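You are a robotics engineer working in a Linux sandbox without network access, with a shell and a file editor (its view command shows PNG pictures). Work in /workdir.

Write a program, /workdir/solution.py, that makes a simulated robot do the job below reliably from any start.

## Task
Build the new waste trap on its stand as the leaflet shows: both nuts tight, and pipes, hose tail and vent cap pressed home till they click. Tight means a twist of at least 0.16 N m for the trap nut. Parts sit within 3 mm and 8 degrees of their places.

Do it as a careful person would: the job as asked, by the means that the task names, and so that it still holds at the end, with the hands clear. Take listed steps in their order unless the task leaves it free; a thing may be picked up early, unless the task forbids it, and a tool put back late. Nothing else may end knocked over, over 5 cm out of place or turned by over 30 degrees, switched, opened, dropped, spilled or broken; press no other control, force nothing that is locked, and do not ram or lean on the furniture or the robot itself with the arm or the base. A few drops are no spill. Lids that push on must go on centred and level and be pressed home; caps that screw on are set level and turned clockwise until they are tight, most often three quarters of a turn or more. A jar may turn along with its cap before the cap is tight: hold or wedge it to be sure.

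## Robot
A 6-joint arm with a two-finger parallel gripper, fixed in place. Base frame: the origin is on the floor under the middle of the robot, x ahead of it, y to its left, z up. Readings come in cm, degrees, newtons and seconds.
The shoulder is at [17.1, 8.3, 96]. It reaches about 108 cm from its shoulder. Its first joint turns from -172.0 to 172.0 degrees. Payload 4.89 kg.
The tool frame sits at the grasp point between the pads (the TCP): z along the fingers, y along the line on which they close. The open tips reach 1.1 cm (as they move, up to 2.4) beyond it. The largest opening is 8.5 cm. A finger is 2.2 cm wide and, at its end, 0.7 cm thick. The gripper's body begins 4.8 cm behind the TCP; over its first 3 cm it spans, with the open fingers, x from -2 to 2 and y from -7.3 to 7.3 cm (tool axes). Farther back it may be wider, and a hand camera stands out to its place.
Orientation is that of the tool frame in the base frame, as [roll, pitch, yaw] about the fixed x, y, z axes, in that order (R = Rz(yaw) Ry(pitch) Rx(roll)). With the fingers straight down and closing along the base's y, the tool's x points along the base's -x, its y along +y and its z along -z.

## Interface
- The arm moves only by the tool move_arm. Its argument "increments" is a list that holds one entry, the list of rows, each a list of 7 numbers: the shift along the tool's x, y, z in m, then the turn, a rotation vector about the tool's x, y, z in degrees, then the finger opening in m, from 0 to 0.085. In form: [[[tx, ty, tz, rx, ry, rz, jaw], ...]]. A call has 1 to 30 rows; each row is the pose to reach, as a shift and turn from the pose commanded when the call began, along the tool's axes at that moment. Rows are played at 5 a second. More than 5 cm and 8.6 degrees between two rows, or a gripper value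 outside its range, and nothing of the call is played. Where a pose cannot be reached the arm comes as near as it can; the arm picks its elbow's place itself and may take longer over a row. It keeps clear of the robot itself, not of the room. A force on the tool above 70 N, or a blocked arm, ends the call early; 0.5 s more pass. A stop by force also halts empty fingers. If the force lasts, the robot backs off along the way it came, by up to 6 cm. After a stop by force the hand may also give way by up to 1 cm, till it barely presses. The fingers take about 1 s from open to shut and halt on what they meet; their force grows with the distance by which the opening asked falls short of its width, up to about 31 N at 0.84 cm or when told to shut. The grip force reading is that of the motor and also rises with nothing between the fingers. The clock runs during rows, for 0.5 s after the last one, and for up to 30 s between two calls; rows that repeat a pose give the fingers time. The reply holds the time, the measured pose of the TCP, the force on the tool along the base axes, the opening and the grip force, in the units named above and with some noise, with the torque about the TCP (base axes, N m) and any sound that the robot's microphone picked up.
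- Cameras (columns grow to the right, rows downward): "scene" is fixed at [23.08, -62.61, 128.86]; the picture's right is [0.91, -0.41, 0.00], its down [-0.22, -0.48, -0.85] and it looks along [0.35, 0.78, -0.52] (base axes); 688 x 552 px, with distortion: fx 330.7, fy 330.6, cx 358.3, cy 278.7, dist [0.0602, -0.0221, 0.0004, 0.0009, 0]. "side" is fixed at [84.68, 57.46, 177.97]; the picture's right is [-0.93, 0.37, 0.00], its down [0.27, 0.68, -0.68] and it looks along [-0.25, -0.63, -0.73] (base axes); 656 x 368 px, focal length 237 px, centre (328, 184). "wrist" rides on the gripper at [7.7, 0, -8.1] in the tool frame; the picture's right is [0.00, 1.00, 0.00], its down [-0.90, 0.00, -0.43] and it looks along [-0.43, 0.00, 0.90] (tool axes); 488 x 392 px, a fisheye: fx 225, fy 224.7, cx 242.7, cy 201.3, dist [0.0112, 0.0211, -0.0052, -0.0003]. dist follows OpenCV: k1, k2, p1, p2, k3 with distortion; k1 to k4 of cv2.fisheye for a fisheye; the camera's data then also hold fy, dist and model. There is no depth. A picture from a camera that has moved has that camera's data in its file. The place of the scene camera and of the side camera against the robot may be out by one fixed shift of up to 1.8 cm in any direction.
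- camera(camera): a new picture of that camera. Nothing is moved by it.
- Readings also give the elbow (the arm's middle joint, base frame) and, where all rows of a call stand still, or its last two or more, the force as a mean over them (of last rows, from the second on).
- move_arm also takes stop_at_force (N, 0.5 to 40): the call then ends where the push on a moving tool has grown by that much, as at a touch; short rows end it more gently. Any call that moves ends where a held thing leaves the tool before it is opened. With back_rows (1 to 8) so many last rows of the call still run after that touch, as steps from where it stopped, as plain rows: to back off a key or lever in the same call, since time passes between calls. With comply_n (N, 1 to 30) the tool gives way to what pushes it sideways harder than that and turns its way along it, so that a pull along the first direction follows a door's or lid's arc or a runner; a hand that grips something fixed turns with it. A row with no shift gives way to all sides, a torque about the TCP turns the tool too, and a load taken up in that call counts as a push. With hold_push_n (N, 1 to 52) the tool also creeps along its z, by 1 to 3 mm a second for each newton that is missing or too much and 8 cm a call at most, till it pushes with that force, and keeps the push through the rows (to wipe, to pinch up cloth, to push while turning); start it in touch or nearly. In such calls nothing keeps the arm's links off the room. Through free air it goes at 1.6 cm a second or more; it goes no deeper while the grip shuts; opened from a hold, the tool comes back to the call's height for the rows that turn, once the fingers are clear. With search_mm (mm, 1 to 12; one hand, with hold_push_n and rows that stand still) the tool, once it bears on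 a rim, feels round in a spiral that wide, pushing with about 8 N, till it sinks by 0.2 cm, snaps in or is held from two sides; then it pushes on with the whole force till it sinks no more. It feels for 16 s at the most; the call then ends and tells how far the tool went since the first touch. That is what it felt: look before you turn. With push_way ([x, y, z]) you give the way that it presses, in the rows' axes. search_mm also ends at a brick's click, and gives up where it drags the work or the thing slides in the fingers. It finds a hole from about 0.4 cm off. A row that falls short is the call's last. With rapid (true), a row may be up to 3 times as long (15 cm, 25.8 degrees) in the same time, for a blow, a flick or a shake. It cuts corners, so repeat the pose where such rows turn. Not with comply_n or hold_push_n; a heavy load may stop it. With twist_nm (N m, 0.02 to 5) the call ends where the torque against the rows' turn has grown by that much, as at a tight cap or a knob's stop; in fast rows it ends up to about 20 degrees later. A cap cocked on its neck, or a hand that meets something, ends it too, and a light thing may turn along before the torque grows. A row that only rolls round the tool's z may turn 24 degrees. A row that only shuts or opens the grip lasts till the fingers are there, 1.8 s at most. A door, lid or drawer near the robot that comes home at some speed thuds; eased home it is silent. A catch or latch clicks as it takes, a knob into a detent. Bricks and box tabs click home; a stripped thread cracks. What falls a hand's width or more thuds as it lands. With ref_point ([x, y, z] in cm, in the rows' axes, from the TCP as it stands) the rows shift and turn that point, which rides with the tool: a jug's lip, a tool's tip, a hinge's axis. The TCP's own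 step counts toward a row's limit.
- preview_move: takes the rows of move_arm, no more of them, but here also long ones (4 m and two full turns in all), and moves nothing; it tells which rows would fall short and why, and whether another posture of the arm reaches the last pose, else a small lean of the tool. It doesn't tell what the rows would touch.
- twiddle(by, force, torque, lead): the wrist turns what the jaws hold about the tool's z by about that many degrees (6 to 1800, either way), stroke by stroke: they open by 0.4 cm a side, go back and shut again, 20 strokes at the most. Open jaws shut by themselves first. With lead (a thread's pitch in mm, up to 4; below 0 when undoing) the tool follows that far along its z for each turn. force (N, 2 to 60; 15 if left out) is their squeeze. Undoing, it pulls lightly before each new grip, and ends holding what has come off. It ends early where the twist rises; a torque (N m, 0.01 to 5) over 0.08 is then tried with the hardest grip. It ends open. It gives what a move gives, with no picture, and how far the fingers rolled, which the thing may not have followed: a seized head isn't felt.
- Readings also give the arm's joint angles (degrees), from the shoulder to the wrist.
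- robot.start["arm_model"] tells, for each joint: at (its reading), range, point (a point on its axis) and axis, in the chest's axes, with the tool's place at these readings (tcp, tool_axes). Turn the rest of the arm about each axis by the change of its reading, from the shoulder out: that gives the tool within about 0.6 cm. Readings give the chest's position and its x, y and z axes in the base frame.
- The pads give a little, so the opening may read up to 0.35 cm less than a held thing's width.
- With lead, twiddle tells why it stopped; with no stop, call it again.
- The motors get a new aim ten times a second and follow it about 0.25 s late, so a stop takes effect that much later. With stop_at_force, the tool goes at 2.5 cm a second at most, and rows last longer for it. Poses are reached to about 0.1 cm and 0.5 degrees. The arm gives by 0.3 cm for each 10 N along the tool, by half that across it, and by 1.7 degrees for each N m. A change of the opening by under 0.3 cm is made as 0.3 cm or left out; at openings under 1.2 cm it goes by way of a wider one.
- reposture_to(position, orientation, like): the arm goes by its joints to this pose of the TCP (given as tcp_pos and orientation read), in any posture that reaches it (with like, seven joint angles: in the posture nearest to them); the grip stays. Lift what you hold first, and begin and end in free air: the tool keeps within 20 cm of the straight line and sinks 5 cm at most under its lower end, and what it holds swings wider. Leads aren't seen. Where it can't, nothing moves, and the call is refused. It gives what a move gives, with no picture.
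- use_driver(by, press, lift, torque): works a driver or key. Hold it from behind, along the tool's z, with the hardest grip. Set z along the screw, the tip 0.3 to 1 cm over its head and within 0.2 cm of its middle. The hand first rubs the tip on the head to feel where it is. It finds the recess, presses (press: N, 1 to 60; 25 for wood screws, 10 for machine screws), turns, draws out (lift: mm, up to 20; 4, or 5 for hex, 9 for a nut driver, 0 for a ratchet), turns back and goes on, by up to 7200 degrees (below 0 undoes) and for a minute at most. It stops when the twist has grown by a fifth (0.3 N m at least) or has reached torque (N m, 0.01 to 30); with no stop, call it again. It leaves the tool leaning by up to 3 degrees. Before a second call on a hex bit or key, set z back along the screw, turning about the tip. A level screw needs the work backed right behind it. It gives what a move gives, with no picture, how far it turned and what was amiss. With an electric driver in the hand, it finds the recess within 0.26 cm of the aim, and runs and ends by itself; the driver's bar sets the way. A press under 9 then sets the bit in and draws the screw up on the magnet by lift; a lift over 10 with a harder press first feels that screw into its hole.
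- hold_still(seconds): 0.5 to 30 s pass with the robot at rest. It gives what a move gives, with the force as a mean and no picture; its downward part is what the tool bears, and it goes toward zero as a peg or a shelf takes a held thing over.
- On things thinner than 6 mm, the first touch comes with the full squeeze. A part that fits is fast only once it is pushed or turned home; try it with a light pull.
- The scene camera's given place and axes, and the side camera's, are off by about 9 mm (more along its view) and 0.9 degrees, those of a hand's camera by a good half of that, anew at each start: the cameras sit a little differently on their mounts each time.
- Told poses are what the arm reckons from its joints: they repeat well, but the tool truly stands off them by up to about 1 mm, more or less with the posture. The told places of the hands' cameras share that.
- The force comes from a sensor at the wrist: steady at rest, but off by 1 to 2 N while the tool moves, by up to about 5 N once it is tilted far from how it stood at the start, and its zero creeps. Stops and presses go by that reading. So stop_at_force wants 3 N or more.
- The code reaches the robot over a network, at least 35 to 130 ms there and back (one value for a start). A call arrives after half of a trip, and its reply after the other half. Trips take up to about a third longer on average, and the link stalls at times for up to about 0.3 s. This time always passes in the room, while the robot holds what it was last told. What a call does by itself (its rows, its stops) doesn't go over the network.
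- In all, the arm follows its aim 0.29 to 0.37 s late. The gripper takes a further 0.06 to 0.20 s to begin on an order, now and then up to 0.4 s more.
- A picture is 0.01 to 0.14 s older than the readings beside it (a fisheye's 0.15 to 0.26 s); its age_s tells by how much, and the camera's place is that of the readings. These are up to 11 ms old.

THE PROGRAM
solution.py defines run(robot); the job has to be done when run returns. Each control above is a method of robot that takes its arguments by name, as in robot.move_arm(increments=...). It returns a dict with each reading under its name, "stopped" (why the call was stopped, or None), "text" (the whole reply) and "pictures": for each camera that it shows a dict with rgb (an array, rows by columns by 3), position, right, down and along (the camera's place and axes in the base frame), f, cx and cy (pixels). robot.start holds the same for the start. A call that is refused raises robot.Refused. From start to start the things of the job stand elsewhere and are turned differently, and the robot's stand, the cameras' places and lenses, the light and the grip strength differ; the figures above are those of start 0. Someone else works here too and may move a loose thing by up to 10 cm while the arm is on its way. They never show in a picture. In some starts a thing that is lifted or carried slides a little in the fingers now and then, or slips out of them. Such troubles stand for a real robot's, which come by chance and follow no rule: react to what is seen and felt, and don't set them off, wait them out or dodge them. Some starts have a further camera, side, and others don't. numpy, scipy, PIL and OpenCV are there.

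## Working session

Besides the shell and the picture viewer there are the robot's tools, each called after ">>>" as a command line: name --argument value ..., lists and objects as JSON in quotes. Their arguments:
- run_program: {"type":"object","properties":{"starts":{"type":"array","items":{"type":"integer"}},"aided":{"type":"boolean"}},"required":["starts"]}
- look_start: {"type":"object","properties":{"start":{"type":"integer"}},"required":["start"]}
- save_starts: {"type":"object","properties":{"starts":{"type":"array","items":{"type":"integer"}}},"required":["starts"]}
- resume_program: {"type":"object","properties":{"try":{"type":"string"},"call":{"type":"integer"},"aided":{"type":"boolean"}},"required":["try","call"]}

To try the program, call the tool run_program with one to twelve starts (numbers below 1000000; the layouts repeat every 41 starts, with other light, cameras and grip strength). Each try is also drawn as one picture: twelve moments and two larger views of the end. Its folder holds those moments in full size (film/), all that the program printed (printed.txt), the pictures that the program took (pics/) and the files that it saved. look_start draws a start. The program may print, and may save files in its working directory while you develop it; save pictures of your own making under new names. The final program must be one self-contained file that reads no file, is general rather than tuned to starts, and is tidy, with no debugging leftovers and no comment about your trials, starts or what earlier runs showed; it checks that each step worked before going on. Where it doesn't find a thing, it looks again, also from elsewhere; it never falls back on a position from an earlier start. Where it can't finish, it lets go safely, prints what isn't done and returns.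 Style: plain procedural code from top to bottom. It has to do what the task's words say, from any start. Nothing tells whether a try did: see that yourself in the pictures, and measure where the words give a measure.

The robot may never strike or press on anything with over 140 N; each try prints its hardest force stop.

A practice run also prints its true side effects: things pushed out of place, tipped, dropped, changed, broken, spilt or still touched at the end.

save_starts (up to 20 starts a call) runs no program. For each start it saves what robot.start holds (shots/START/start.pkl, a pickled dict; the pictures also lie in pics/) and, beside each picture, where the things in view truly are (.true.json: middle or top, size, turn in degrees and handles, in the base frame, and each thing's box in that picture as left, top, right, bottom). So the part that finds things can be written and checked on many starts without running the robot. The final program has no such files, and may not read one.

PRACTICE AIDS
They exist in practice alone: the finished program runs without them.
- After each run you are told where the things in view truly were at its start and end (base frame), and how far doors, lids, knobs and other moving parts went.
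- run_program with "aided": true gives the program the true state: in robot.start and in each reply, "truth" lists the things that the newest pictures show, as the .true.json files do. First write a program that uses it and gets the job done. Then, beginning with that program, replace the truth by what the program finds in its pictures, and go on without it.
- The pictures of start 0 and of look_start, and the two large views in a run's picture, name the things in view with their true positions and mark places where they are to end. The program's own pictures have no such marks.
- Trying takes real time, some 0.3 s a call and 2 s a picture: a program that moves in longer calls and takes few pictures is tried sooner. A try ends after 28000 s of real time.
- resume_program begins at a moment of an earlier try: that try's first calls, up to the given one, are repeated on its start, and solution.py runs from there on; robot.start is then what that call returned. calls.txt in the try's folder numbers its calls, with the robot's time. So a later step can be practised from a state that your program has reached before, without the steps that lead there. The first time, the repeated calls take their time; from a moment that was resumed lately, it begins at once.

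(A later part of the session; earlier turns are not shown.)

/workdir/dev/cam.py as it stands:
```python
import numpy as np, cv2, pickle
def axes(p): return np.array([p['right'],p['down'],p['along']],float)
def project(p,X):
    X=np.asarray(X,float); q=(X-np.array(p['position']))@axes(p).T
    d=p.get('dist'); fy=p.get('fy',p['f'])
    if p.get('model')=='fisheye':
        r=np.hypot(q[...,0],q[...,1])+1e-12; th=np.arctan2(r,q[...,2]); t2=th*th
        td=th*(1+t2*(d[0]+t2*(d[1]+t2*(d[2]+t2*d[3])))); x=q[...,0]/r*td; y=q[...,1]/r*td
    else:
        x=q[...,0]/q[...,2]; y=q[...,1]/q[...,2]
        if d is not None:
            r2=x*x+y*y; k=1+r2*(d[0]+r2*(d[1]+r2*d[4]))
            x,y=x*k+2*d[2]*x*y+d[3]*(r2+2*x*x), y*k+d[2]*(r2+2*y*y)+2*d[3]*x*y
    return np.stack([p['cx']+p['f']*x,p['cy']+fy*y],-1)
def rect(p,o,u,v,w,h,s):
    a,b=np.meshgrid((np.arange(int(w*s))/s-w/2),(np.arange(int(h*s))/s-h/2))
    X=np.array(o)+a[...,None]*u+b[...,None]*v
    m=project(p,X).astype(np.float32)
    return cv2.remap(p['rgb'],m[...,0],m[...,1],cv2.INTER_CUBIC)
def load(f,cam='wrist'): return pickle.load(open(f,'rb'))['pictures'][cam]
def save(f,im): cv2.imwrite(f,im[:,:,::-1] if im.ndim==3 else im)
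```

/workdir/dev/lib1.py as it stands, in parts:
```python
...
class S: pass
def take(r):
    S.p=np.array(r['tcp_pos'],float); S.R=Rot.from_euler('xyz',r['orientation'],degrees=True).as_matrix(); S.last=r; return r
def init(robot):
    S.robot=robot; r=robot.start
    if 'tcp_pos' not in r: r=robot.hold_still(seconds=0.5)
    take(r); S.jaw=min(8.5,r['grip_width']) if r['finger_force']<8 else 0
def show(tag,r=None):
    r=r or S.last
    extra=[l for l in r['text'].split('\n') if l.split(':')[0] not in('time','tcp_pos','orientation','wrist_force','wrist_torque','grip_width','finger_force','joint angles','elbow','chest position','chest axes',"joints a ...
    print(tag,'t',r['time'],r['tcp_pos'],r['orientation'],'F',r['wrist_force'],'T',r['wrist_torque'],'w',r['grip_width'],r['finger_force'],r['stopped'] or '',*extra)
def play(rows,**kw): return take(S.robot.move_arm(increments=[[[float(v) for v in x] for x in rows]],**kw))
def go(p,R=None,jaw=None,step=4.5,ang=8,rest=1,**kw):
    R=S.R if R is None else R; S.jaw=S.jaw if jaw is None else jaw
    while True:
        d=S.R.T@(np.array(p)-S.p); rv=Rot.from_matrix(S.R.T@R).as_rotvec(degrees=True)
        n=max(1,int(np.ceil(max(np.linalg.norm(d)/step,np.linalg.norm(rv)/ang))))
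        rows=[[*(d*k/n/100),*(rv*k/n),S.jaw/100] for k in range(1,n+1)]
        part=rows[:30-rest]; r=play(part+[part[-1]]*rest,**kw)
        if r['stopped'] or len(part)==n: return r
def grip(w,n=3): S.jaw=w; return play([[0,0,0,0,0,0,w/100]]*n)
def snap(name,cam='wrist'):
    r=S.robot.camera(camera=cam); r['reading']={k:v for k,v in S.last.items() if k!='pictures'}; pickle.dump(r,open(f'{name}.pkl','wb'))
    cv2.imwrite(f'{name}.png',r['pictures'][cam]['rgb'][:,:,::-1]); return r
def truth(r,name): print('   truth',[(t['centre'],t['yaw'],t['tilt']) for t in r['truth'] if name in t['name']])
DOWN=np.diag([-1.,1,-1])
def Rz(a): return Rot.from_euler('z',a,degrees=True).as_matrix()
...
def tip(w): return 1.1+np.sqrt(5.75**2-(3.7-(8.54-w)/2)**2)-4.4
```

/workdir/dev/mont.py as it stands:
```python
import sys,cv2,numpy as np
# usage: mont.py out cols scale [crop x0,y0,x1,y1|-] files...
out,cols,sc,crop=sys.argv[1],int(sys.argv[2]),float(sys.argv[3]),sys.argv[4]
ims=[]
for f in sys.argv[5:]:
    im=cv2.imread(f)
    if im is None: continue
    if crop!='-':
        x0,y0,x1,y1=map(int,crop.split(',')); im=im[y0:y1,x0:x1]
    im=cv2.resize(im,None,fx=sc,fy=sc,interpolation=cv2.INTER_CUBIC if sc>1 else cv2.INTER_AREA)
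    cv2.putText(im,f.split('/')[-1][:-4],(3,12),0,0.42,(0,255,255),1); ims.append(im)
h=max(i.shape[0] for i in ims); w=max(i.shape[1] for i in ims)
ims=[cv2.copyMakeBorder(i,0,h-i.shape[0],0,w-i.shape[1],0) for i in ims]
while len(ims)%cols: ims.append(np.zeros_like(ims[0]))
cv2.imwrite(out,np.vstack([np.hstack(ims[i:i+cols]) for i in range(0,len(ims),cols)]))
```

>>> run_program --starts '[0]' --aided true

```text
start 0: the program ran to its end; ended at 82 s after 60 calls; force stops 0; side effects: trap nut1 is still touched; picture: runs/008_start0/film.png
truly, at the start (base frame, cm): red seal middle [58.1, 5.6, 76.5], turned -90.0 degrees; red seal middle [58.1, -3.6, 76.5], turned -90.0 degrees; waste gasket middle [58.1, 24.5, 76.5], turned -90.0 degrees; waste bowl middle [86.7, 32.0, 76.5], turned 82.0 degrees; basket strainer middle [67.6, 36.5, 77.0], turned 170.0 degrees; blue check valve middle [81.0, -38.6, 76.4], turned -13.0 degrees; yellow vent float middle [80.6, -15.4, 76.3], turned -79.0 degrees; trap nut middle [56.1, 15.9, 76.1], turned 111.0 degrees; trap nut middle [56.0, -14.2, 76.1], turned -112.0 degrees; inlet pipe middle [70.6, 21.1, 76.8], turned 178.0 degrees; hose tail middle [68.2, -12.4, 76.5], turned -4.0 degrees; outlet tee middle [57.1, -32.5, 77.1], turned -127.0 degrees; vent cap middle [53.9, -23.1, 76.6], turned 174.0 degrees
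truly, at the end (base frame, cm): red seal middle [58.1, 5.6, 76.5], turned -90.0 degrees; red seal middle [58.1, -3.6, 76.5], turned -90.0 degrees; waste gasket middle [58.1, 24.5, 76.5], turned -90.0 degrees; waste bowl middle [86.7, 32.0, 76.5], turned 82.0 degrees; basket strainer middle [67.6, 36.5, 77.0], turned 170.0 degrees; blue check valve middle [81.0, -38.6, 76.4], turned -13.0 degrees; yellow vent float middle [80.6, -15.4, 76.3], turned -79.0 degrees; trap nut middle [56.1, 15.9, 76.1], turned 111.0 degrees; trap nut middle [73.1, -3.6, 86.7], turned 98.0 degrees; inlet pipe middle [70.6, 21.1, 76.8], turned 178.0 degrees; hose tail middle [68.3, -12.1, 76.5], turned 86.0 degrees; outlet tee middle [57.1, -32.5, 77.1], turned -127.0 degrees; vent cap middle [53.9, -23.1, 76.6], turned 174.0 degrees; trap bend stand middle [73.1, 1.0, 80.6], turned -90.0 degrees; teal work board middle [67.6, 1.0, 76.2], turned -90.0 degrees; waste trap leaflet middle [95.6, -4.5, 87.3], turned -88.0 degrees
.06, -3.55, 91.01] [-180.0, 0.2, 180.0] F [0.4, -0.1, -0.7] T [0.0, 0.05, 0.0] w 4.23 0.0 
   truth [([58.1, 5.6, 76.5], -90.0, 0), ([58.1, -3.6, 76.5], -90.0, 0)]
over t 50.5 [73.07, -3.54, 89.15] [-179.6, -0.1, 180.0] F [0.7, -0.1, -0.2] T [0.02, 0.1, 0.02] w 4.23 0.0 
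   truth [([58.1, 5.6, 76.5], -90.0, 0), ([58.1, -3.6, 76.5], -90.0, 0)]
down t 53.7 [73.04, -3.53, 88.29] [-180.0, 0.1, -180.0] F [0.2, -0.2, 0.3] T [0.02, 0.02, 0.01] w 4.23 0.0 stopped in row 13: the force on the tool changed by as much as was asked; the commanded pose now lies on the row's line, as far along as the tool got stopped in row 13: the force on the tool changed by as much as was asked; the commanded pose now lies on the row's line, as far along as the tool got
   truth [([58.1, 5.6, 76.5], -90.0, 0), ([58.1, -3.6, 76.5], -90.0, 0)]
open t 55.3 [73.11, -3.59, 88.27] [179.9, 0.1, -180.0] F [0.1, -0.3, 0.0] T [0.05, 0.02, 0.01] w 5.25 0.1  mean force: [0.43, 0.01, 0.14]
   truth [([58.1, 5.6, 76.5], -90.0, 0), ([58.1, -3.6, 76.5], -90.0, 0)]
   truth [([56.1, 15.9, 76.1], 111.0, 0), ([56.0, -14.2, 76.1], -112.0, 0)]
nut grip t 64.5 [56.0, -14.18, 77.56] [179.8, 0.2, 180.0] F [0.3, -0.2, 0.0] T [0.01, 0.05, 0.02] w 5.71 30.7  mean force: [0.35, 0.0, -0.37]
   truth [([56.1, 15.9, 76.1], 111.0, 0), ([56.0, -14.2, 76.2], -112.0, 0)]
over t 71.9 [73.09, -3.66, 89.46] [-180.0, 0.2, -89.7] F [0.4, 0.2, -0.3] T [-0.03, 0.05, 0.02] w 5.71 30.5 
   truth [([56.1, 15.9, 76.1], 111.0, 0), ([73.1, -3.7, 88.1], -22.0, 0)]
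down t 74.5 [73.03, -3.59, 88.28] [179.8, -0.1, -90.1] F [0.7, 0.0, 0.3] T [-0.01, 0.08, 0.02] w 5.71 30.4 stopped in row 10: the force on the tool changed by as much as was asked; the commanded pose now lies on the row's line, as far along as the tool got stopped in row 10: the force on the tool changed by as much as was asked; the commanded pose now lies on the row's line, as far along as the tool got
   truth [([56.1, 15.9, 76.1], 111.0, 0), ([73.1, -3.6, 86.9], -22.0, 0)]
turn t 76.5 [73.07, -3.62, 88.23] [179.8, -0.2, -150.1] F [-1.4, 0.4, 5.7] T [-0.01, 0.08, 0.06] w 5.71 30.7 
turn t 78.4 [73.05, -3.62, 88.17] [180.0, -0.2, 150.0] F [-1.0, 0.1, 6.0] T [0.27, 0.01, 0.04] w 5.71 30.4 
turn t 80.4 [73.02, -3.64, 88.12] [-180.0, -0.1, 90.0] F [-2.0, -2.1, 4.7] T [0.0, 0.05, 0.06] w 5.71 30.2 
turn t 82.3 [73.0, -3.62, 88.06] [-180.0, 0.0, 29.8] F [-2.0, -2.4, 4.0] T [0.06, 0.06, 0.05] w 5.71 30.8 
   truth [([56.1, 15.9, 76.1], 111.0, 0), ([73.1, -3.6, 86.7], 98.0, 0)]
```

```bash
cd /workdir; R=runs/008_start0; cut -c1-190 $R/printed.txt | head -24;  python3 dev/mont.py pics/a.png 4 1.6 140,150,350,330 $R/{a0,b0,c0,d0,n1,n2,n3,n4}.png
```

```text
hover t 4.0 [62.01, -5.08, 78.52] [-180.0, 0.0, -180.0] F [-0.1, 0.0, -0.4] T [0.0, -0.01, 0.01] w 4.44 0.1 
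touch board t 6.9 [62.06, -5.02, 77.26] [-180.0, 0.0, -180.0] F [0.4, 0.2, 0.3] T [-0.03, 0.04, 0.0] w 4.44 0.0 stopped in row 11: the force on the tool changed by as much as was asked; the 
at seal t 13.8 [58.05, 5.64, 78.74] [-180.0, 0.0, -180.0] F [0.4, 0.1, 0.1] T [-0.01, 0.06, 0.02] w 5.25 0.0 
grip 4.6 t 15.3 [58.05, 5.64, 78.74] [-180.0, 0.0, -180.0] F [0.2, 0.1, 0.4] T [-0.01, 0.03, 0.02] w 4.64 0.1  mean force: [0.28, -0.19, 0.23]
grip 4.3 t 16.6 [58.05, 5.64, 78.74] [-180.0, 0.0, -180.0] F [0.2, -0.3, 0.6] T [0.03, 0.04, 0.02] w 4.41 1.0  mean force: [0.25, -0.22, 0.29]
grip 4.0 t 18.2 [58.05, 5.64, 78.7] [-180.0, 0.0, -180.0] F [0.6, 0.1, 0.0] T [0.0, 0.09, 0.01] w 4.03 1.1  mean force: [0.18, -0.14, 0.49]
grip 3.0 t 19.9 [58.05, 5.64, 78.72] [-180.0, 0.0, -180.0] F [0.3, 0.3, 0.6] T [-0.04, 0.06, 0.01] w 3.04 0.7  mean force: [0.15, 0.04, 0.79]
grip 0 t 21.6 [58.03, 5.64, 78.82] [-180.0, 0.0, -180.0] F [-0.3, 0.5, 2.8] T [-0.03, 0.06, 0.03] w 2.03 30.8  mean force: [-0.18, 0.35, 2.11]
   truth [([58.1, 5.7, 76.5], -90.0, 0), ([58.1, -3.6, 76.5], -90.0, 0)]
regrip t 25.4 [58.05, 5.63, 78.71] [-180.0, 0.0, -180.0] F [0.2, -0.3, 0.4] T [0.02, 0.01, 0.02] w 4.35 0.2  mean force: [0.41, -0.08, 0.46]
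lifted t 26.9 [58.09, 5.63, 91.04] [-180.0, 0.0, -180.0] F [0.4, 0.2, -0.7] T [-0.03, 0.06, 0.0] w 4.32 0.1 
   truth [([58.1, 5.6, 76.5], -90.0, 0), ([58.1, -3.6, 76.5], -90.0, 0)]
over t 30.9 [73.08, 5.64, 89.1] [-180.0, 0.0, -180.0] F [-0.2, -0.3, 0.2] T [0.03, -0.03, 0.02] w 4.32 0.1 
   truth [([58.1, 5.6, 76.5], -90.0, 0), ([58.1, -3.6, 76.5], -90.0, 0)]
down t 34.7 [73.09, 5.63, 88.27] [-180.0, 0.0, -180.0] F [0.3, -0.2, 0.3] T [0.01, 0.01, 0.01] w 4.32 0.1 stopped in row 16: the force on the tool changed by as much as was asked; the comman
   truth [([58.1, 5.6, 76.5], -90.0, 0), ([58.1, -3.6, 76.5], -90.0, 0)]
open t 36.3 [73.09, 5.63, 88.27] [-180.0, 0.0, -180.0] F [0.1, 0.0, 0.2] T [0.0, 0.01, 0.01] w 5.25 0.1  mean force: [0.16, 0.04, 0.07]
   truth [([58.1, 5.6, 76.5], -90.0, 0), ([58.1, -3.6, 76.5], -90.0, 0)]
at seal t 43.4 [58.01, -3.54, 78.73] [179.9, 0.1, -180.0] F [0.2, -0.3, -0.2] T [0.04, 0.02, 0.0] w 5.25 0.0 
grip 4.25 t 44.9 [58.02, -3.54, 78.74] [179.7, -0.3, -180.0] F [0.4, -0.1, -0.2] T [0.01, 0.06, 0.01] w 4.32 1.6  mean force: [0.22, -0.13, 0.02]
   truth [([58.1, 5.6, 76.5], -90.0, 0), ([58.1, -3.5, 76.6], -90.0, 0)]
lifted t 46.5 [58.06, -3.55, 91.01] [-180.0, 0.2, 180.0] F [0.4, -0.1, -0.7] T [0.0, 0.05, 0.0] w 4.23 0.0 
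   truth [([58.1, 5.6, 76.5], -90.0, 0), ([58.1, -3.6, 76.5], -90.0, 0)]
over t 50.5 [73.07, -3.54, 89.15] [-179.6, -0.1, 180.0] F [0.7, -0.1, -0.2] T [0.02, 0.1, 0.02] w 4.23 0.0 
```

View /workdir/pics/a.png

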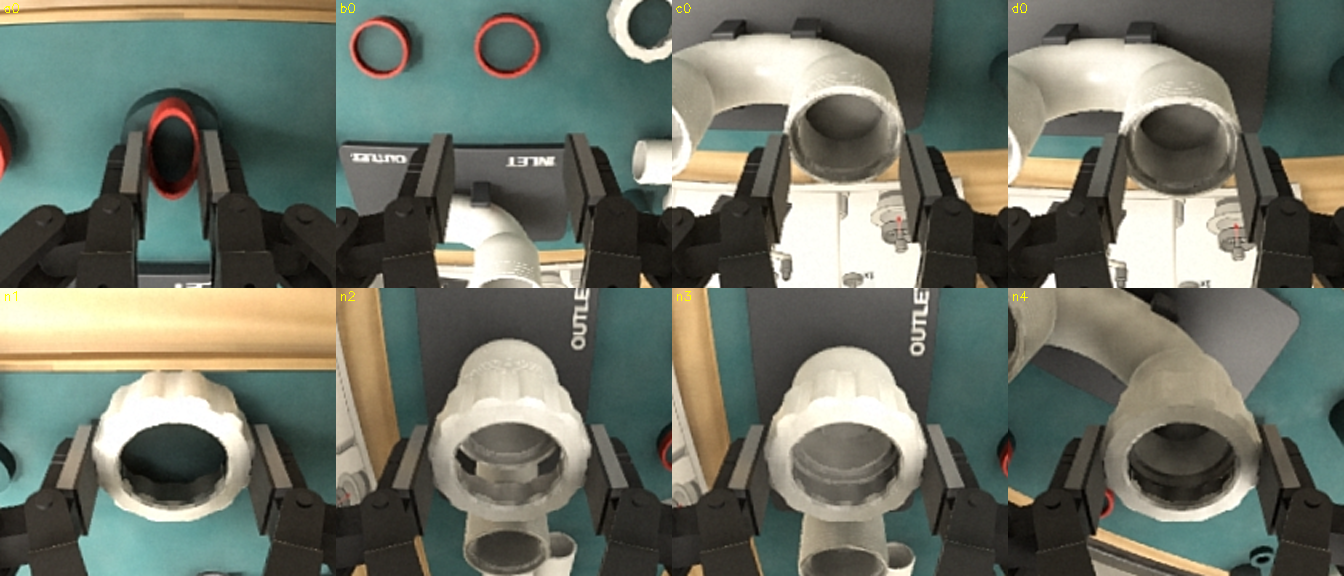

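```bash
cd /workdir; cat >> dev/lib1.py <<'E'
def unit(v): v=np.asarray(v,float); return v/np.linalg.norm(v)
def frame(a,b):
    a=unit(a); b=unit(b-a*(a@np.array(b,float))); return np.array([b,np.cross(a,b),a]).T
def gr(az,phi,h,d,w,flip=1,px=0):
    u=np.array([np.cos(np.radians(az)),np.sin(np.radians(az)),0]); e=np.array([0,0,1.]); c,s=np.cos(np.radians(phi)),np.sin(np.radians(phi))
    z=-(c*e+s*u); x=flip*(c*u-s*e); R=np.array([x,np.cross(z,x),z]).T
    return R, e*h-z*(tip(w)-d)-x*px
E
cat > dev/body.py <<'E'
def run(robot):
    init(robot)
    go([62,-12,90],DOWN,2)
    for i,(sy,ky) in enumerate(((5.65,5.64),(-3.55,-3.56))):
        go([58.05,sy+1.95,84],DOWN,2); go([58.05,sy+1.95,76.5+tip(.5)],DOWN,step=1); go([58.05,sy+1.95,76.5+tip(.5)],DOWN); show('at seal')
        grip(0); show('grip'); truth(snap(f'a{i}'),'seal')
        go([58.05,sy+1.95,91],DOWN); show('lifted'); r=snap(f'b{i}'); truth(r,'seal')
        off=1.95
        go([73.06,ky+off,91],DOWN); go([73.06,ky+off,86.9+tip(.5)],DOWN); go([73.06,ky+off,86.9+tip(.5)],DOWN); show('over'); truth(snap(f'c{i}'),'seal')
        go([73.06,ky+off,85.5+tip(.5)],DOWN,step=0.08,stop_at_force=4); show('down'); truth(snap(f'd{i}'),'seal')
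        grip(1.6); show('open'); go([73.06,ky+off,92],DOWN); truth(snap(f'e{i}'),'seal')
    for i,(c,ky) in enumerate((((56,-14.2),-3.56),((56.1,15.9),5.64))):
        go([*c,92],DOWN,7); r=snap(f'n0{i}')
        c=min([t['centre'] for t in r['truth'] if 'nut' in t['name']],key=lambda q:abs(q[1]-c[1]))
        go([c[0],c[1],82],DOWN); go([c[0],c[1],75.6+tip(5.7)],DOWN,step=1,stop_at_force=6); grip(0); show('nut grip')
        go([c[0],c[1],92],DOWN); go([73.06,ky,92],Rz(70)@DOWN); R=Rz(140)@DOWN
        go([73.06,ky,92],R); go([73.06,ky,87.5+tip(5.7)],R); go([73.06,ky,87.5+tip(5.7)],R); show('over')
        go([73.06,ky,84.5+tip(5.7)],R,step=0.15,stop_at_force=4); show('down'); truth(snap(f'n3{i}'),'nut')
        if i==0:
            for k in range(4):
                r=play([[0,0,0,0,0,a,0] for a in np.arange(10,301,10)],hold_push_n=4,twist_nm=0.25); show('turn'); take(robot.hold_still(seconds=.5)); show('hold')
                grip(6.6); show('open')
                if r['stopped']: break
                play([[0,0,0,0,0,-a,.066] for a in np.arange(20,301,20)]); grip(0)
        else:
            for k in range(3):
                take(robot.twiddle(by=720,force=30,torque=0.25,lead=3)); show('twiddle')
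                if 'tight' in S.last['text'] or 'twist' in S.last['text']: break
            grip(6.8)
        go([73.06,ky,94]); truth(snap(f'n4{i}'),'nut')
        go([70,ky,94],Rot.from_rotvec(Rot.from_matrix(S.R@DOWN).as_rotvec()/2).as_matrix()@DOWN); go([68,ky,94],DOWN)
    snap('done')
E
cat dev/lib1.py dev/body.py > solution.py
```

```text
(no output)
```

>>> run_program --starts '[0]' --aided true

```text
start 0: the program ran to its end; ended at 230 s after 87 calls; force stops 0; side effects: none; picture: runs/009_start0/film.png
truly, at the start (base frame, cm): red seal middle [58.1, 5.6, 76.5], turned -90.0 degrees; red seal middle [58.1, -3.6, 76.5], turned -90.0 degrees; waste gasket middle [58.1, 24.5, 76.5], turned -90.0 degrees; waste bowl middle [86.7, 32.0, 76.5], turned 82.0 degrees; basket strainer middle [67.6, 36.5, 77.0], turned 170.0 degrees; blue check valve middle [81.0, -38.6, 76.4], turned -13.0 degrees; yellow vent float middle [80.6, -15.4, 76.3], turned -79.0 degrees; trap nut middle [56.1, 15.9, 76.1], turned 111.0 degrees; trap nut middle [56.0, -14.2, 76.1], turned -112.0 degrees; inlet pipe middle [70.6, 21.1, 76.8], turned 178.0 degrees; hose tail middle [68.2, -12.4, 76.5], turned -4.0 degrees; outlet tee middle [57.1, -32.5, 77.1], turned -127.0 degrees; vent cap middle [53.9, -23.1, 76.6], turned 174.0 degrees
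truly, at the end (base frame, cm): red seal middle [73.1, 5.7, 86.1], turned -90.0 degrees; red seal middle [73.0, -3.5, 86.1], turned -90.0 degrees; waste gasket middle [58.1, 24.5, 76.5], turned -90.0 degrees; waste bowl middle [86.7, 32.0, 76.5], turned 82.0 degrees; basket strainer middle [67.6, 36.5, 77.0], turned 170.0 degrees; blue check valve middle [81.0, -38.6, 76.4], turned -13.0 degrees; yellow vent float middle [80.6, -15.4, 76.3], turned -79.0 degrees; trap nut middle [73.1, 5.7, 86.0], turned -103.0 degrees; trap nut middle [73.1, -3.5, 86.0], turned 34.0 degrees; inlet pipe middle [70.6, 21.1, 76.8], turned 178.0 degrees; hose tail middle [68.3, -12.1, 76.5], turned 86.0 degrees; outlet tee middle [57.1, -32.4, 77.1], turned -127.0 degrees; vent cap middle [53.9, -23.1, 76.6], turned 174.0 degrees; trap bend stand middle [73.1, 1.1, 80.6], turned -90.0 degrees; teal work board middle [67.6, 1.0, 76.2], turned -90.0 degrees; waste trap leaflet middle [95.6, -4.5, 87.3], turned -88.0 degrees
0.1, 0.04] w 5.68 30.1  mean force: [-2.19, -2.0, 4.5]
open t 85.9 [73.05, -3.59, 87.74] [179.7, 0.1, 19.8] F [0.5, -0.1, 0.3] T [0.02, 0.07, 0.01] w 6.55 0.1  mean force: [0.39, -0.06, 0.16]
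turn t 98.1 [73.05, -3.61, 87.31] [-179.9, 0.1, 19.9] F [-2.3, -1.9, 5.1] T [0.05, 0.24, 0.04] w 5.68 29.6 
hold t 99.1 [73.05, -3.61, 87.31] [-179.8, 0.1, 19.8] F [-1.6, -2.4, 4.5] T [0.22, 0.3, 0.02] w 5.68 30.4  mean force: [-1.56, -2.17, 4.68]
open t 101.1 [73.05, -3.62, 87.32] [-179.7, 0.1, 19.7] F [0.1, 0.1, 0.1] T [-0.01, 0.02, 0.0] w 6.55 0.2  mean force: [0.52, 0.1, 0.16]
turn t 111.2 [73.11, -3.61, 87.03] [179.9, 0.0, 145.3] F [0.4, -0.2, 0.7] T [-0.02, 0.04, -0.28] w 5.71 30.4 stopped in row 19: the torque grew by the amount asked; the commanded pose is now the measured one stopped in row 19: the torque grew by the amount asked; the commanded pose is now the measured one
hold t 112.3 [73.11, -3.61, 87.03] [179.9, 0.0, 145.9] F [0.2, 0.6, 0.2] T [-0.02, 0.07, -0.28] w 5.71 30.2  mean force: [-0.04, 0.41, 0.4]
open t 114.0 [73.11, -3.61, 87.03] [179.9, 0.0, 146.4] F [-0.1, 0.1, 0.2] T [-0.02, 0.0, 0.01] w 6.64 0.1  mean force: [0.03, 0.11, 0.16]
   truth [([56.1, 15.9, 76.1], 111.0, 0), ([73.1, -3.6, 86.0], 34.0, 0)]
nut grip t 126.8 [56.09, 15.91, 77.58] [179.8, -0.3, -179.8] F [-0.1, 0.0, 0.5] T [0.0, 0.0, 0.0] w 5.71 30.3  mean force: [0.23, 0.05, 0.32]
over t 136.2 [73.06, 5.67, 89.48] [-180.0, 0.2, -40.0] F [0.7, 0.3, 0.1] T [-0.04, 0.1, 0.01] w 5.71 30.2 
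down t 138.9 [73.04, 5.63, 88.29] [-180.0, 0.2, -39.9] F [0.7, 0.2, 0.6] T [-0.03, 0.06, 0.02] w 5.71 30.3 stopped in row 11: the force on the tool changed by as much as was asked; the commanded pose now lies on the row's line, as far along as the tool got stopped in row 11: the force on the tool changed by as much as was asked; the commanded pose now lies on the row's line, as far along as the tool got
   truth [([73.1, 5.6, 86.9], -109.0, 0), ([73.1, -3.6, 86.0], 35.0, 0)]
twiddle t 184.1 [73.08, 5.61, 87.79] [-179.8, -0.4, 140.0] F [0.4, 0.0, 0.3] T [0.0, 0.06, 0.01] w 7.13 0.0  mean force: [0.47, -0.01, 0.1] fingers rolled: 720.0 strokes: 5
twiddle t 224.2 [73.04, 5.63, 87.63] [-179.6, -0.8, -162.4] F [0.5, -0.1, -0.1] T [0.02, 0.09, 0.01] w 7.08 0.0 the twist at the wrist rose to the torque asked for mean force: [0.54, -0.12, -0.25] fingers rolled: 346.0 strokes: 5 stopped: the twist at the wrist rose to the torque asked for
   truth [([73.1, 5.7, 86.0], -103.0, 0), ([73.1, -3.5, 86.0], 34.0, 0)]
```

```bash
cd /workdir; R=runs/009_start0; cut -c1-150 $R/printed.txt | head -32; tail -3 $R/calls.txt;  python3 dev/mont.py pics/a.png 4 1.6 120,130,330,310 $R/{a0,b0,c0,d0,e0,e1,n40,n41}.png
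```

```text
at seal t 7.7 [58.02, 7.6, 78.94] [180.0, 0.1, 179.9] F [1.0, 0.1, 0.2] T [-0.02, 0.14, 0.01] w 2.09 0.1 
grip t 9.7 [58.03, 7.59, 78.95] [180.0, 0.1, -179.7] F [0.8, 0.1, -0.1] T [-0.01, 0.11, 0.01] w 0.64 30.0  mean force: [0.7, -0.04, 0.13]
   truth [([58.1, 5.7, 76.7], -91.0, 5), ([58.1, -3.6, 76.5], -90.0, 0)]
lifted t 11.3 [58.04, 7.67, 90.96] [-179.8, -0.2, 179.8] F [0.8, 0.1, -0.6] T [-0.02, 0.11, -0.01] w 0.64 29.8 
   truth [([58.0, 5.8, 88.8], -91.0, 5), ([58.1, -3.6, 76.5], -90.0, 0)]
over t 15.3 [72.99, 7.63, 89.37] [179.8, -0.2, -179.8] F [0.5, 0.5, 0.0] T [-0.06, 0.07, 0.01] w 0.64 30.3 
   truth [([73.0, 5.7, 87.2], -91.0, 5), ([58.1, -3.6, 76.5], -90.0, 0)]
down t 18.9 [73.05, 7.52, 88.54] [179.8, -0.1, -179.8] F [0.6, 0.2, 0.4] T [-0.05, 0.07, 0.02] w 0.64 30.1 stopped in row 15: the force on the tool ch
   truth [([73.1, 5.6, 86.3], -91.0, 5), ([58.1, -3.6, 76.5], -90.0, 0)]
open t 20.5 [73.06, 7.53, 88.54] [-179.7, -0.4, -179.8] F [0.2, 0.4, -0.1] T [-0.06, 0.02, 0.01] w 1.59 0.1  mean force: [0.32, 0.27, 0.05]
   truth [([73.1, 5.7, 86.1], -90.0, 0), ([58.1, -3.6, 76.5], -90.0, 0)]
at seal t 26.9 [58.06, -1.67, 78.98] [179.8, 0.0, 179.8] F [0.4, 0.0, 0.2] T [-0.02, 0.06, 0.01] w 2.0 0.1 
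grip t 28.6 [58.02, -1.65, 78.98] [-179.8, 0.0, -179.9] F [2.3, -1.3, 2.9] T [0.03, 0.0, 0.02] w 0.61 30.2  mean force: [1.55, -0.96, 1.76]
   truth [([73.1, 5.7, 86.1], -90.0, 0), ([58.1, -3.6, 76.6], -90.0, 1)]
lifted t 30.2 [58.07, -1.54, 90.94] [-179.8, -0.1, -179.9] F [-0.3, -0.4, -0.4] T [0.06, -0.03, 0.0] w 0.61 29.7 
   truth [([73.1, 5.7, 86.1], -90.0, 0), ([58.1, -3.4, 88.5], -90.0, 1)]
over t 34.3 [73.09, -1.64, 89.37] [179.7, -0.1, -179.9] F [0.7, 0.2, 0.1] T [-0.03, 0.1, 0.02] w 0.61 29.5 
   truth [([73.1, 5.7, 86.1], -90.0, 0), ([73.1, -3.5, 87.0], -90.0, 0)]
down t 37.6 [73.04, -1.64, 88.57] [-179.8, -0.3, -179.9] F [0.5, -0.3, 0.3] T [0.05, 0.01, 0.01] w 0.61 29.6 stopped in row 14: the force on the tool 
   truth [([73.1, 5.7, 86.1], -90.0, 0), ([73.1, -3.5, 86.2], -90.0, 1)]
open t 39.4 [73.04, -1.63, 88.57] [-179.8, -0.3, -179.9] F [0.4, -0.5, 0.2] T [0.08, 0.06, 0.01] w 1.59 0.1  mean force: [0.31, -0.11, 0.15]
   truth [([73.1, 5.7, 86.1], -90.0, 0), ([73.1, -3.5, 86.1], -90.0, 0)]
nut grip t 48.7 [55.99, -14.21, 77.6] [179.8, 0.0, -179.8] F [-0.1, 0.3, 2.6] T [0.01, 0.04, 0.01] w 5.71 30.3  mean force: [0.06, 0.25, 1.76]
over t 58.1 [73.06, -3.61, 89.48] [-179.8, 0.3, -39.8] F [0.6, -0.1, 0.2] T [0.02, 0.08, 0.01] w 5.71 30.4 
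down t 60.7 [73.06, -3.6, 88.32] [-179.9, 0.3, -39.9] F [0.5, 0.0, 0.1] T [-0.01, 0.06, -0.02] w 5.71 30.2 stopped in row 10: the force on the tool ch
   truth [([56.1, 15.9, 76.1], 111.0, 0), ([73.1, -3.6, 86.9], 28.0, 0)]
turn t 67.5 [73.09, -3.58, 88.06] [-180.0, 0.2, 19.8] F [0.5, -4.6, 3.4] T [0.44, 0.31, 0.05] w 5.71 30.6 
hold t 68.6 [73.09, -3.58, 88.05] [180.0, 0.1, 19.7] F [-2.2, -2.9, 5.6] T [0.05, 0.11, 0.02] w 5.71 30.2  mean force: [-1.27, -3.08, 4.94]
open t 70.5 [73.09, -3.59, 88.06] [180.0, 0.1, 19.6] F [0.2, -0.3, 0.4] T [0.04, 0.03, 0.01] w 6.64 0.1  mean force: [0.3, -0.39, 0.42]
turn t 82.7 [73.05, -3.59, 87.74] [179.7, 0.1, 19.9] F [-2.2, -2.2, 4.5] T [0.06, 0.1, 0.05] w 5.68 30.5 
hold t 83.8 [73.05, -3.59, 87.74] [179.7, 0.1, 19.8] F [-2.3, -2.0, 4.5] T [0.02, 0.1, 0.04] w 5.68 30.1  mean force: [-2.19, -2.0, 4.5]
open t 85.9 [73.05, -3.59, 87.74] [179.7, 0.1, 19.8] F [0.5, -0.1, 0.3] T [0.02, 0.07, 0.01] w 6.55 0.1  mean force: [0.39, -0.06, 0.16]
85 228.2 s move_arm
86 229.6 s move_arm
87 229.6 s camera
```

View /workdir/pics/a.png

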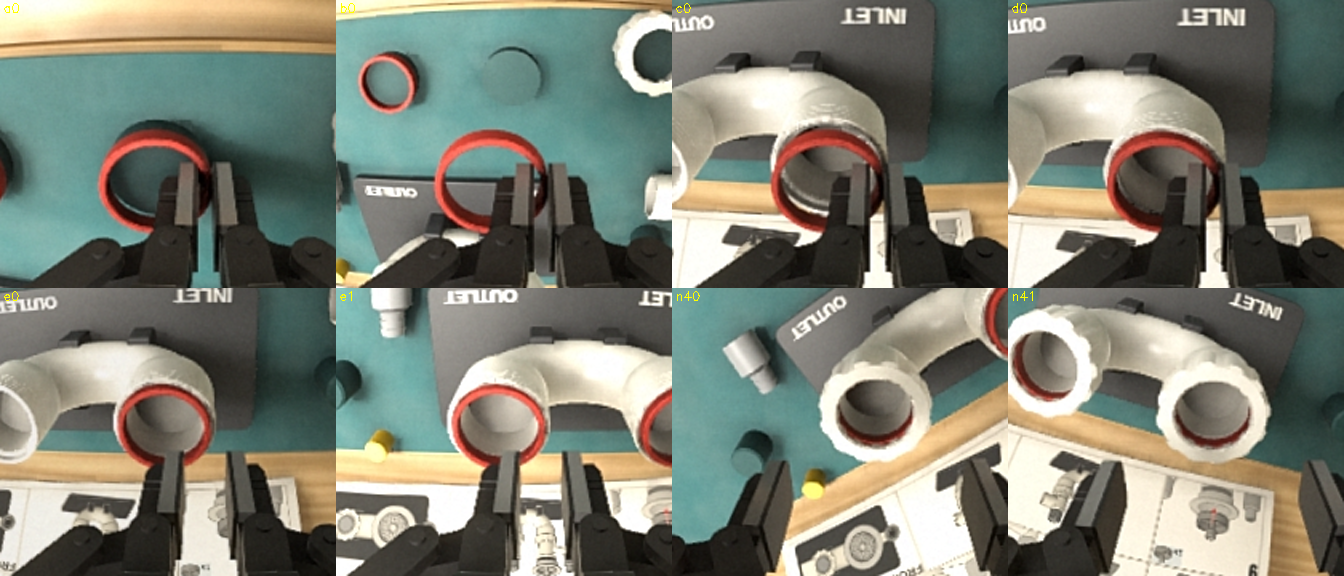

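```bash
cd /workdir
cat > dev/t3.py <<'E'
import sys,json,glob; sys.path.insert(0,'dev')
from cam import *
for s in range(0,44,2):
    d=pickle.load(open(f'shots/{s}/start.pkl','rb'))
    th=[t for f in glob.glob(f'shots/{s}/pics/*.true.json') for t in json.load(open(f))['things']]
    se=sorted({tuple(t['centre']) for t in th if t['name']=='red seal'}); b=np.array([se[0][0]+9.5,(se[0][1]+se[1][1])/2,75.1])
    out=[]
    for cam in ('scene','wrist'):
        p=d['pictures'][cam]
        for xs in ((-12,12),(17,20)):
            g=np.stack(np.meshgrid(np.linspace(*xs,12),np.linspace(-40,40,30),[0]),-1).reshape(-1,3)+b
            uv=project(p,g).astype(int); ok=(uv>=0).all(1)&(uv[:,0]<p['rgb'].shape[1])&(uv[:,1]<(260 if cam=='wrist' else p['rgb'].shape[0]))
            c=p['rgb'][uv[ok,1],uv[ok,0]]+3.
            out.append('%5.2f %5.2f %3d'%(np.median(np.log(c[:,0]/c[:,1])),np.median(np.log(c[:,2]/c[:,1])),np.median(c[:,1])) if ok.sum()>20 else ' '*15)
    far=max(np.hypot(t['centre'][0]-6,t['centre'][1]) for t in th if 'leaflet' not in t['name'])
    print('%2d'%s,' | '.join(out),'far %.0f'%far,d['joint angles'],d['arm_model']['point'][0])
E
python3 dev/t3.py 2>/dev/null
```

```text
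 0 -0.36 -0.03 125 |  0.15 -0.31 181 | -0.33 -0.04 152 |                 far 87 [-53.3, -14.9, 0.0, 106.3, 91.3, 90.0, -53.3] [6.0, 0.0, 0.0]
 2 -0.33 -0.07 101 |  0.22 -0.39 148 | -0.34 -0.04 157 |                 far 92 [20.3, -2.8, 0.0, 99.2, 96.5, 90.0, 20.3] [6.0, 0.0, 0.0]
 4 -0.33 -0.07 119 |  0.13 -0.34 199 | -0.33 -0.06 146 |  0.18 -0.40 202 far 72 [-27.9, -0.2, 0.0, 107.0, 106.7, 90.0, -28.0] [6.0, 0.0, 0.0]
 6 -0.36 -0.04 123 |  0.16 -0.34 183 | -0.32 -0.05 137 |  0.21 -0.39 193 far 84 [-38.3, -0.1, 0.0, 104.3, 104.3, 90.0, -38.4] [6.0, 0.0, 0.0]
 8 -0.37 -0.06 108 |  0.19 -0.38 167 | -0.44  0.00 124 |  0.05 -0.29 198 far 86 [5.5, 1.0, 0.0, 96.5, 97.5, 90.1, 5.5] [6.0, 0.0, 0.0]
10 -0.31 -0.08 109 |  0.23 -0.41 159 | -0.31  0.01 150 |  0.13 -0.26 221 far 77 [-20.8, 3.7, 0.0, 91.9, 95.7, 90.0, -20.8] [6.0, 0.0, 0.0]
12 -0.32 -0.05 114 |  0.09 -0.17 173 | -0.34 -0.05 136 |                 far 91 [-50.3, -7.8, 0.0, 110.1, 102.2, 90.0, -50.3] [6.0, 0.0, 0.0]
14 -0.41  0.03 113 |  0.13 -0.27 171 | -0.33  0.01 156 |                 far 94 [7.7, 0.3, 0.0, 100.9, 101.2, 90.0, 7.8] [6.0, 0.0, 0.0]
16 -0.25 -0.11 134 |  0.20 -0.38 203 | -0.22 -0.12 161 |                 far 87 [26.9, -13.0, 0.0, 112.5, 99.4, 90.0, 26.9] [6.0, 0.0, 0.0]
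18 -0.36 -0.04  89 |  0.19 -0.37 143 | -0.32 -0.03 154 |                 far 88 [-34.7, -6.1, 0.0, 101.8, 95.7, 90.0, -34.7] [6.0, 0.0, 0.0]
20 -0.30 -0.08 113 |  0.24 -0.41 160 | -0.25 -0.10 110 |                 far 86 [29.0, -4.8, 0.0, 97.7, 93.0, 90.0, 29.0] [6.0, 0.0, 0.0]
22 -0.24 -0.11 116 |  0.26 -0.41 180 | -0.31 -0.05 139 |                 far 83 [-45.0, -3.3, 0.0, 104.2, 101.0, 90.1, -45.0] [6.0, 0.0, 0.0]
24 -0.37 -0.01 126 |  0.18 -0.33 181 | -0.34 -0.03 127 |                 far 89 [-51.1, 4.9, 0.0, 94.0, 99.0, 90.0, -51.1] [6.0, 0.0, 0.0]
26 -0.36 -0.05  91 |  0.15 -0.31 142 | -0.34 -0.03 140 |                 far 88 [-13.3, 0.8, 0.0, 105.5, 106.3, 90.0, -13.3] [6.0, 0.0, 0.0]
28 -0.41 -0.01 129 |  0.13 -0.31 190 | -0.33 -0.03 146 |                 far 100 [-14.7, 1.1, 0.0, 106.2, 107.2, 90.1, -14.7] [6.0, 0.0, 0.0]
30 -0.36 -0.03  96 |  0.20 -0.38 152 | -0.34 -0.05 115 |  0.17 -0.35 183 far 85 [-22.2, -1.2, 0.0, 94.2, 93.0, 90.0, -22.2] [6.0, 0.0, 0.0]
32 -0.33 -0.07 121 |  0.19 -0.37 182 | -0.35 -0.07 136 |                 far 89 [-32.0, -15.7, 0.0, 113.0, 97.3, 90.0, -32.0] [6.0, 0.0, 0.0]
34 -0.30 -0.05 142 |  0.07 -0.23 234 | -0.30 -0.07 161 |                 far 81 [-50.4, -5.2, 0.0, 110.6, 105.4, 90.0, -50.4] [6.0, 0.0, 0.0]
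36 -0.36 -0.09 124 |  0.16 -0.37 197 | -0.34 -0.11 148 |                 far 95 [-32.5, -0.8, 0.0, 96.0, 95.3, 90.0, -32.5] [6.0, 0.0, 0.0]
38 -0.42 -0.02  94 |  0.13 -0.36 147 | -0.26 -0.07 141 |                 far 88 [-15.7, -0.1, 0.0, 100.4, 100.3, 90.0, -15.7] [6.0, 0.0, 0.0]
40 -0.35 -0.03 118 |  0.19 -0.35 166 | -0.30 -0.02 145 |                 far 104 [27.0, 5.5, 0.0, 99.3, 104.7, 90.0, 27.0] [6.0, 0.0, 0.0]
42 -0.33 -0.08 118 |  0.20 -0.39 169 | -0.22 -0.11 166 |                 far 89 [29.1, -2.0, 0.0, 102.7, 100.7, 90.0, 29.1] [6.0, 0.0, 0.0]
```

```bash
cd /workdir; mkdir -p src; cat > src/a_head.py <<'E'
"""Builds the waste trap on its stand, step by step as the leaflet shows.

Lengths are in cm and angles in degrees. A pose is a pair (position, rotation matrix) in the base frame.
"""
import itertools
from types import SimpleNamespace

import cv2
import numpy as np
from scipy.spatial.transform import Rotation

job = SimpleNamespace()  # everything that is known during one run


class Trouble(Exception):
    """A step did not work out."""


# ---------------------------------------------------------------- geometry

X, Y, Z = np.eye(3)
DOWN = np.diag([-1.0, 1.0, -1.0])


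def unit(v):
    v = np.asarray(v, float)
    return v / (np.linalg.norm(v, axis=-1, keepdims=True) + 1e-12)


def turn(rotvec):
    return Rotation.from_rotvec(rotvec, degrees=True).as_matrix()


def rotvec_of(rot):
    return Rotation.from_matrix(rot).as_rotvec(degrees=True)


def angle_between(a, b):
    return np.degrees(np.arccos(np.clip(unit(a) @ unit(b), -1, 1)))


def swing(a, b):
    """Rotation vector of the shortest turn that takes direction a to direction b."""
    return unit(np.cross(a, b)) * angle_between(a, b)


def heading(v):
    return np.degrees(np.arctan2(v[1], v[0]))


def level(azimuth):
    return np.array([np.cos(np.radians(azimuth)), np.sin(np.radians(azimuth)), 0.0])


def wrap(angle):
    return (angle + 180) % 360 - 180


def compose(a, b):
    return a[0] + a[1] @ b[0], a[1] @ b[1]


def invert(a):
    return -a[1].T @ a[0], a[1].T


def shifted(pose, offset):
    return pose[0] + offset, pose[1]


def placed(points, pose):
    return points @ pose[1].T + pose[0]


E
cat > src/c_arm.py <<'E'
# ---------------------------------------------------------------- the arm

def measure_arm(start):
    model = start["arm_model"]
    point = np.array(model["point"]) + start["chest position"]
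    axis = np.array(model["axis"])
    tcp = np.array(model["tcp"]) + start["chest position"]
    job.arm = SimpleNamespace(
        base=point[0], side=(point[6] - point[0]) @ axis[1],
        upper=np.linalg.norm(np.cross(point[3] - point[1], axis[1])),
        fore=np.linalg.norm(np.cross(point[4] - point[3], axis[1])),
        knuckle=(point[4] - point[6]) @ axis[5], hand=(tcp - point[5]) @ axis[6])


def posture(pose):
    """Base angle, wrist roll and the joints' places for a tool pose; None where the arm cannot go."""
    arm, along = job.arm, pose[1][:, 2]
    wrist = pose[0] - along * arm.hand
    out = wrist - arm.base
    if np.hypot(*out[:2]) < 28:
        return None
    base_angle = heading(out) - np.degrees(np.arcsin(arm.side / np.hypot(*out[:2])))
    ahead, across = level(base_angle), level(base_angle + 90)
    if abs(across @ along) > 0.9:
        return None
    link = unit(np.cross(across, along))
    knuckle = wrist + link * arm.knuckle
    reach = np.array([(knuckle - arm.base) @ ahead, knuckle[2] - arm.base[2]])
    span = np.linalg.norm(reach)
    roll = np.degrees(np.arctan2(np.cross(link, pose[1][:, 0]) @ along, link @ pose[1][:, 0]))
    if not 24 < span < arm.upper + arm.fore - 0.8:
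        return None
    rise = np.arctan2(reach[1], reach[0]) + np.arccos(
        (arm.upper ** 2 + span ** 2 - arm.fore ** 2) / (2 * arm.upper * span))
    elbow = arm.base + arm.upper * (ahead * np.cos(rise) + Z * np.sin(rise))
    return SimpleNamespace(base_angle=base_angle, roll=roll, wrist=wrist, knuckle=knuckle, elbow=elbow,
                           link=link, across=across, spare=arm.upper + arm.fore - span)


def reachable(pose):
    joints = posture(pose)
    return joints is not None and abs(joints.roll) < 168


def lean_and_spin(pose):
    """Splits an orientation into a lean off the vertical and a spin that keeps the wrist roll in range."""
    lean = swing(-Z, pose[1][:, 2])
    spin = heading((turn(-lean) @ pose[1] @ DOWN)[:, 0])
    joints = posture(pose)
    if joints is not None:
        spin += 360 * np.round((joints.base_angle - joints.roll - spin) / 360)
    return lean, spin


def leg(a, b, step=4.5):
    """Poses along a straight line from a to b, one for each row."""
    (lean_a, spin_a), (lean_b, spin_b) = lean_and_spin(a), lean_and_spin(b)
    sweep = np.linalg.norm(lean_b - lean_a) + abs(spin_b - spin_a)
    count = int(np.ceil(max(np.linalg.norm(b[0] - a[0]) / step, sweep / 8, 1)))
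    return [(a[0] + t * (b[0] - a[0]),
             turn(lean_a + t * (lean_b - lean_a)) @ turn(Z * (spin_a + t * (spin_b - spin_a))) @ DOWN)
            for t in np.arange(1, count + 1) / count]


def note(reply):
    job.pose = (np.array(reply["tcp_pos"], float),
                Rotation.from_euler("xyz", reply["orientation"], degrees=True).as_matrix())
    job.width = reply["grip_width"]
    job.reply = reply
    return reply


def play(rows, **options):
    """Plays rows of (shift in cm, turn in degrees) along the tool's axes with the present jaw order."""
    rows = [[*(float(v) / 100 for v in row[:3]), *(float(v) for v in row[3:]), job.jaw / 100] for row in rows]
    return note(job.robot.move_arm(increments=[rows], **options))


def follow(poses, rest=1, **options):
    """Moves through the poses and returns the last reply; a stop ends the move."""
    poses = list(poses) + [poses[-1]] * rest
    for first in range(0, len(poses), 30):
        back = invert(job.pose)
        steps = [compose(back, pose) for pose in poses[first:first + 30]]
        reply = play([[*shift, *rotvec_of(rot)] for shift, rot in steps], **options)
        if reply["stopped"]:
            break
    return reply


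def move(pose, step=4.5, **options):
    return follow(leg(job.pose, pose, step), **options)


def set_jaw(opening, rows=2):
    job.jaw = float(np.clip(opening, 0, 8.5))
    return play([[0] * 6] * rows)


E
cat > dev/body.py <<'E'
import pickle
def view_pose(target,yaw,dist,lean0=np.zeros(3)):
    for t in range(0,50,6):
        out=unit((target-job.arm.base)*[1,1,0])
        R=turn(np.cross(out,Z)*t+lean0)@turn(Z*yaw)@DOWN
        p=target-R@(np.array([-0.33,0,0.944])*dist+[7.7,0,-8.1])
        if reachable((p,R)): return p,R
def run(robot):
    job.robot=robot; note(robot.start); job.jaw=8.5; measure_arm(robot.start); print(job.arm)
    seals=sorted([t['centre'] for t in robot.start['truth'] if t['name']=='red seal'])
    b=np.array([seals[0][0]+9.5,(seals[0][1]+seals[1][1])/2,76])
    for k,(x,y,yaw,lx,ly) in enumerate(((0,-28,0,0,12),(1,0,0,0,-18),(0,28,0,0,12),(4,28,-80,0,0),(4,0,-80,-15,0),(4,-28,-80,0,0),(4,-28,80,0,0),(4,0,80,15,0),(4,28,80,0,0),(3,0,140,0,0))):
        pose=view_pose(b+[x,y,0],yaw,29,np.array([lx,ly,0.])); r=move(pose,rest=2); j=posture(job.pose)
        print(r['stopped'],r['tcp_pos'],pose[0].round(2),r['joint angles'],round(j.base_angle,1),round(j.roll,1),r['elbow'],j.elbow.round(1))
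        q=robot.camera(camera='wrist'); q['reading']={k:v for k,v in r.items() if k!='pictures'}; pickle.dump(q,open(f'v_{k}.pkl','wb'))
E
cat src/a_head.py src/c_arm.py dev/body.py > solution.py
```

```text
(no output)
```

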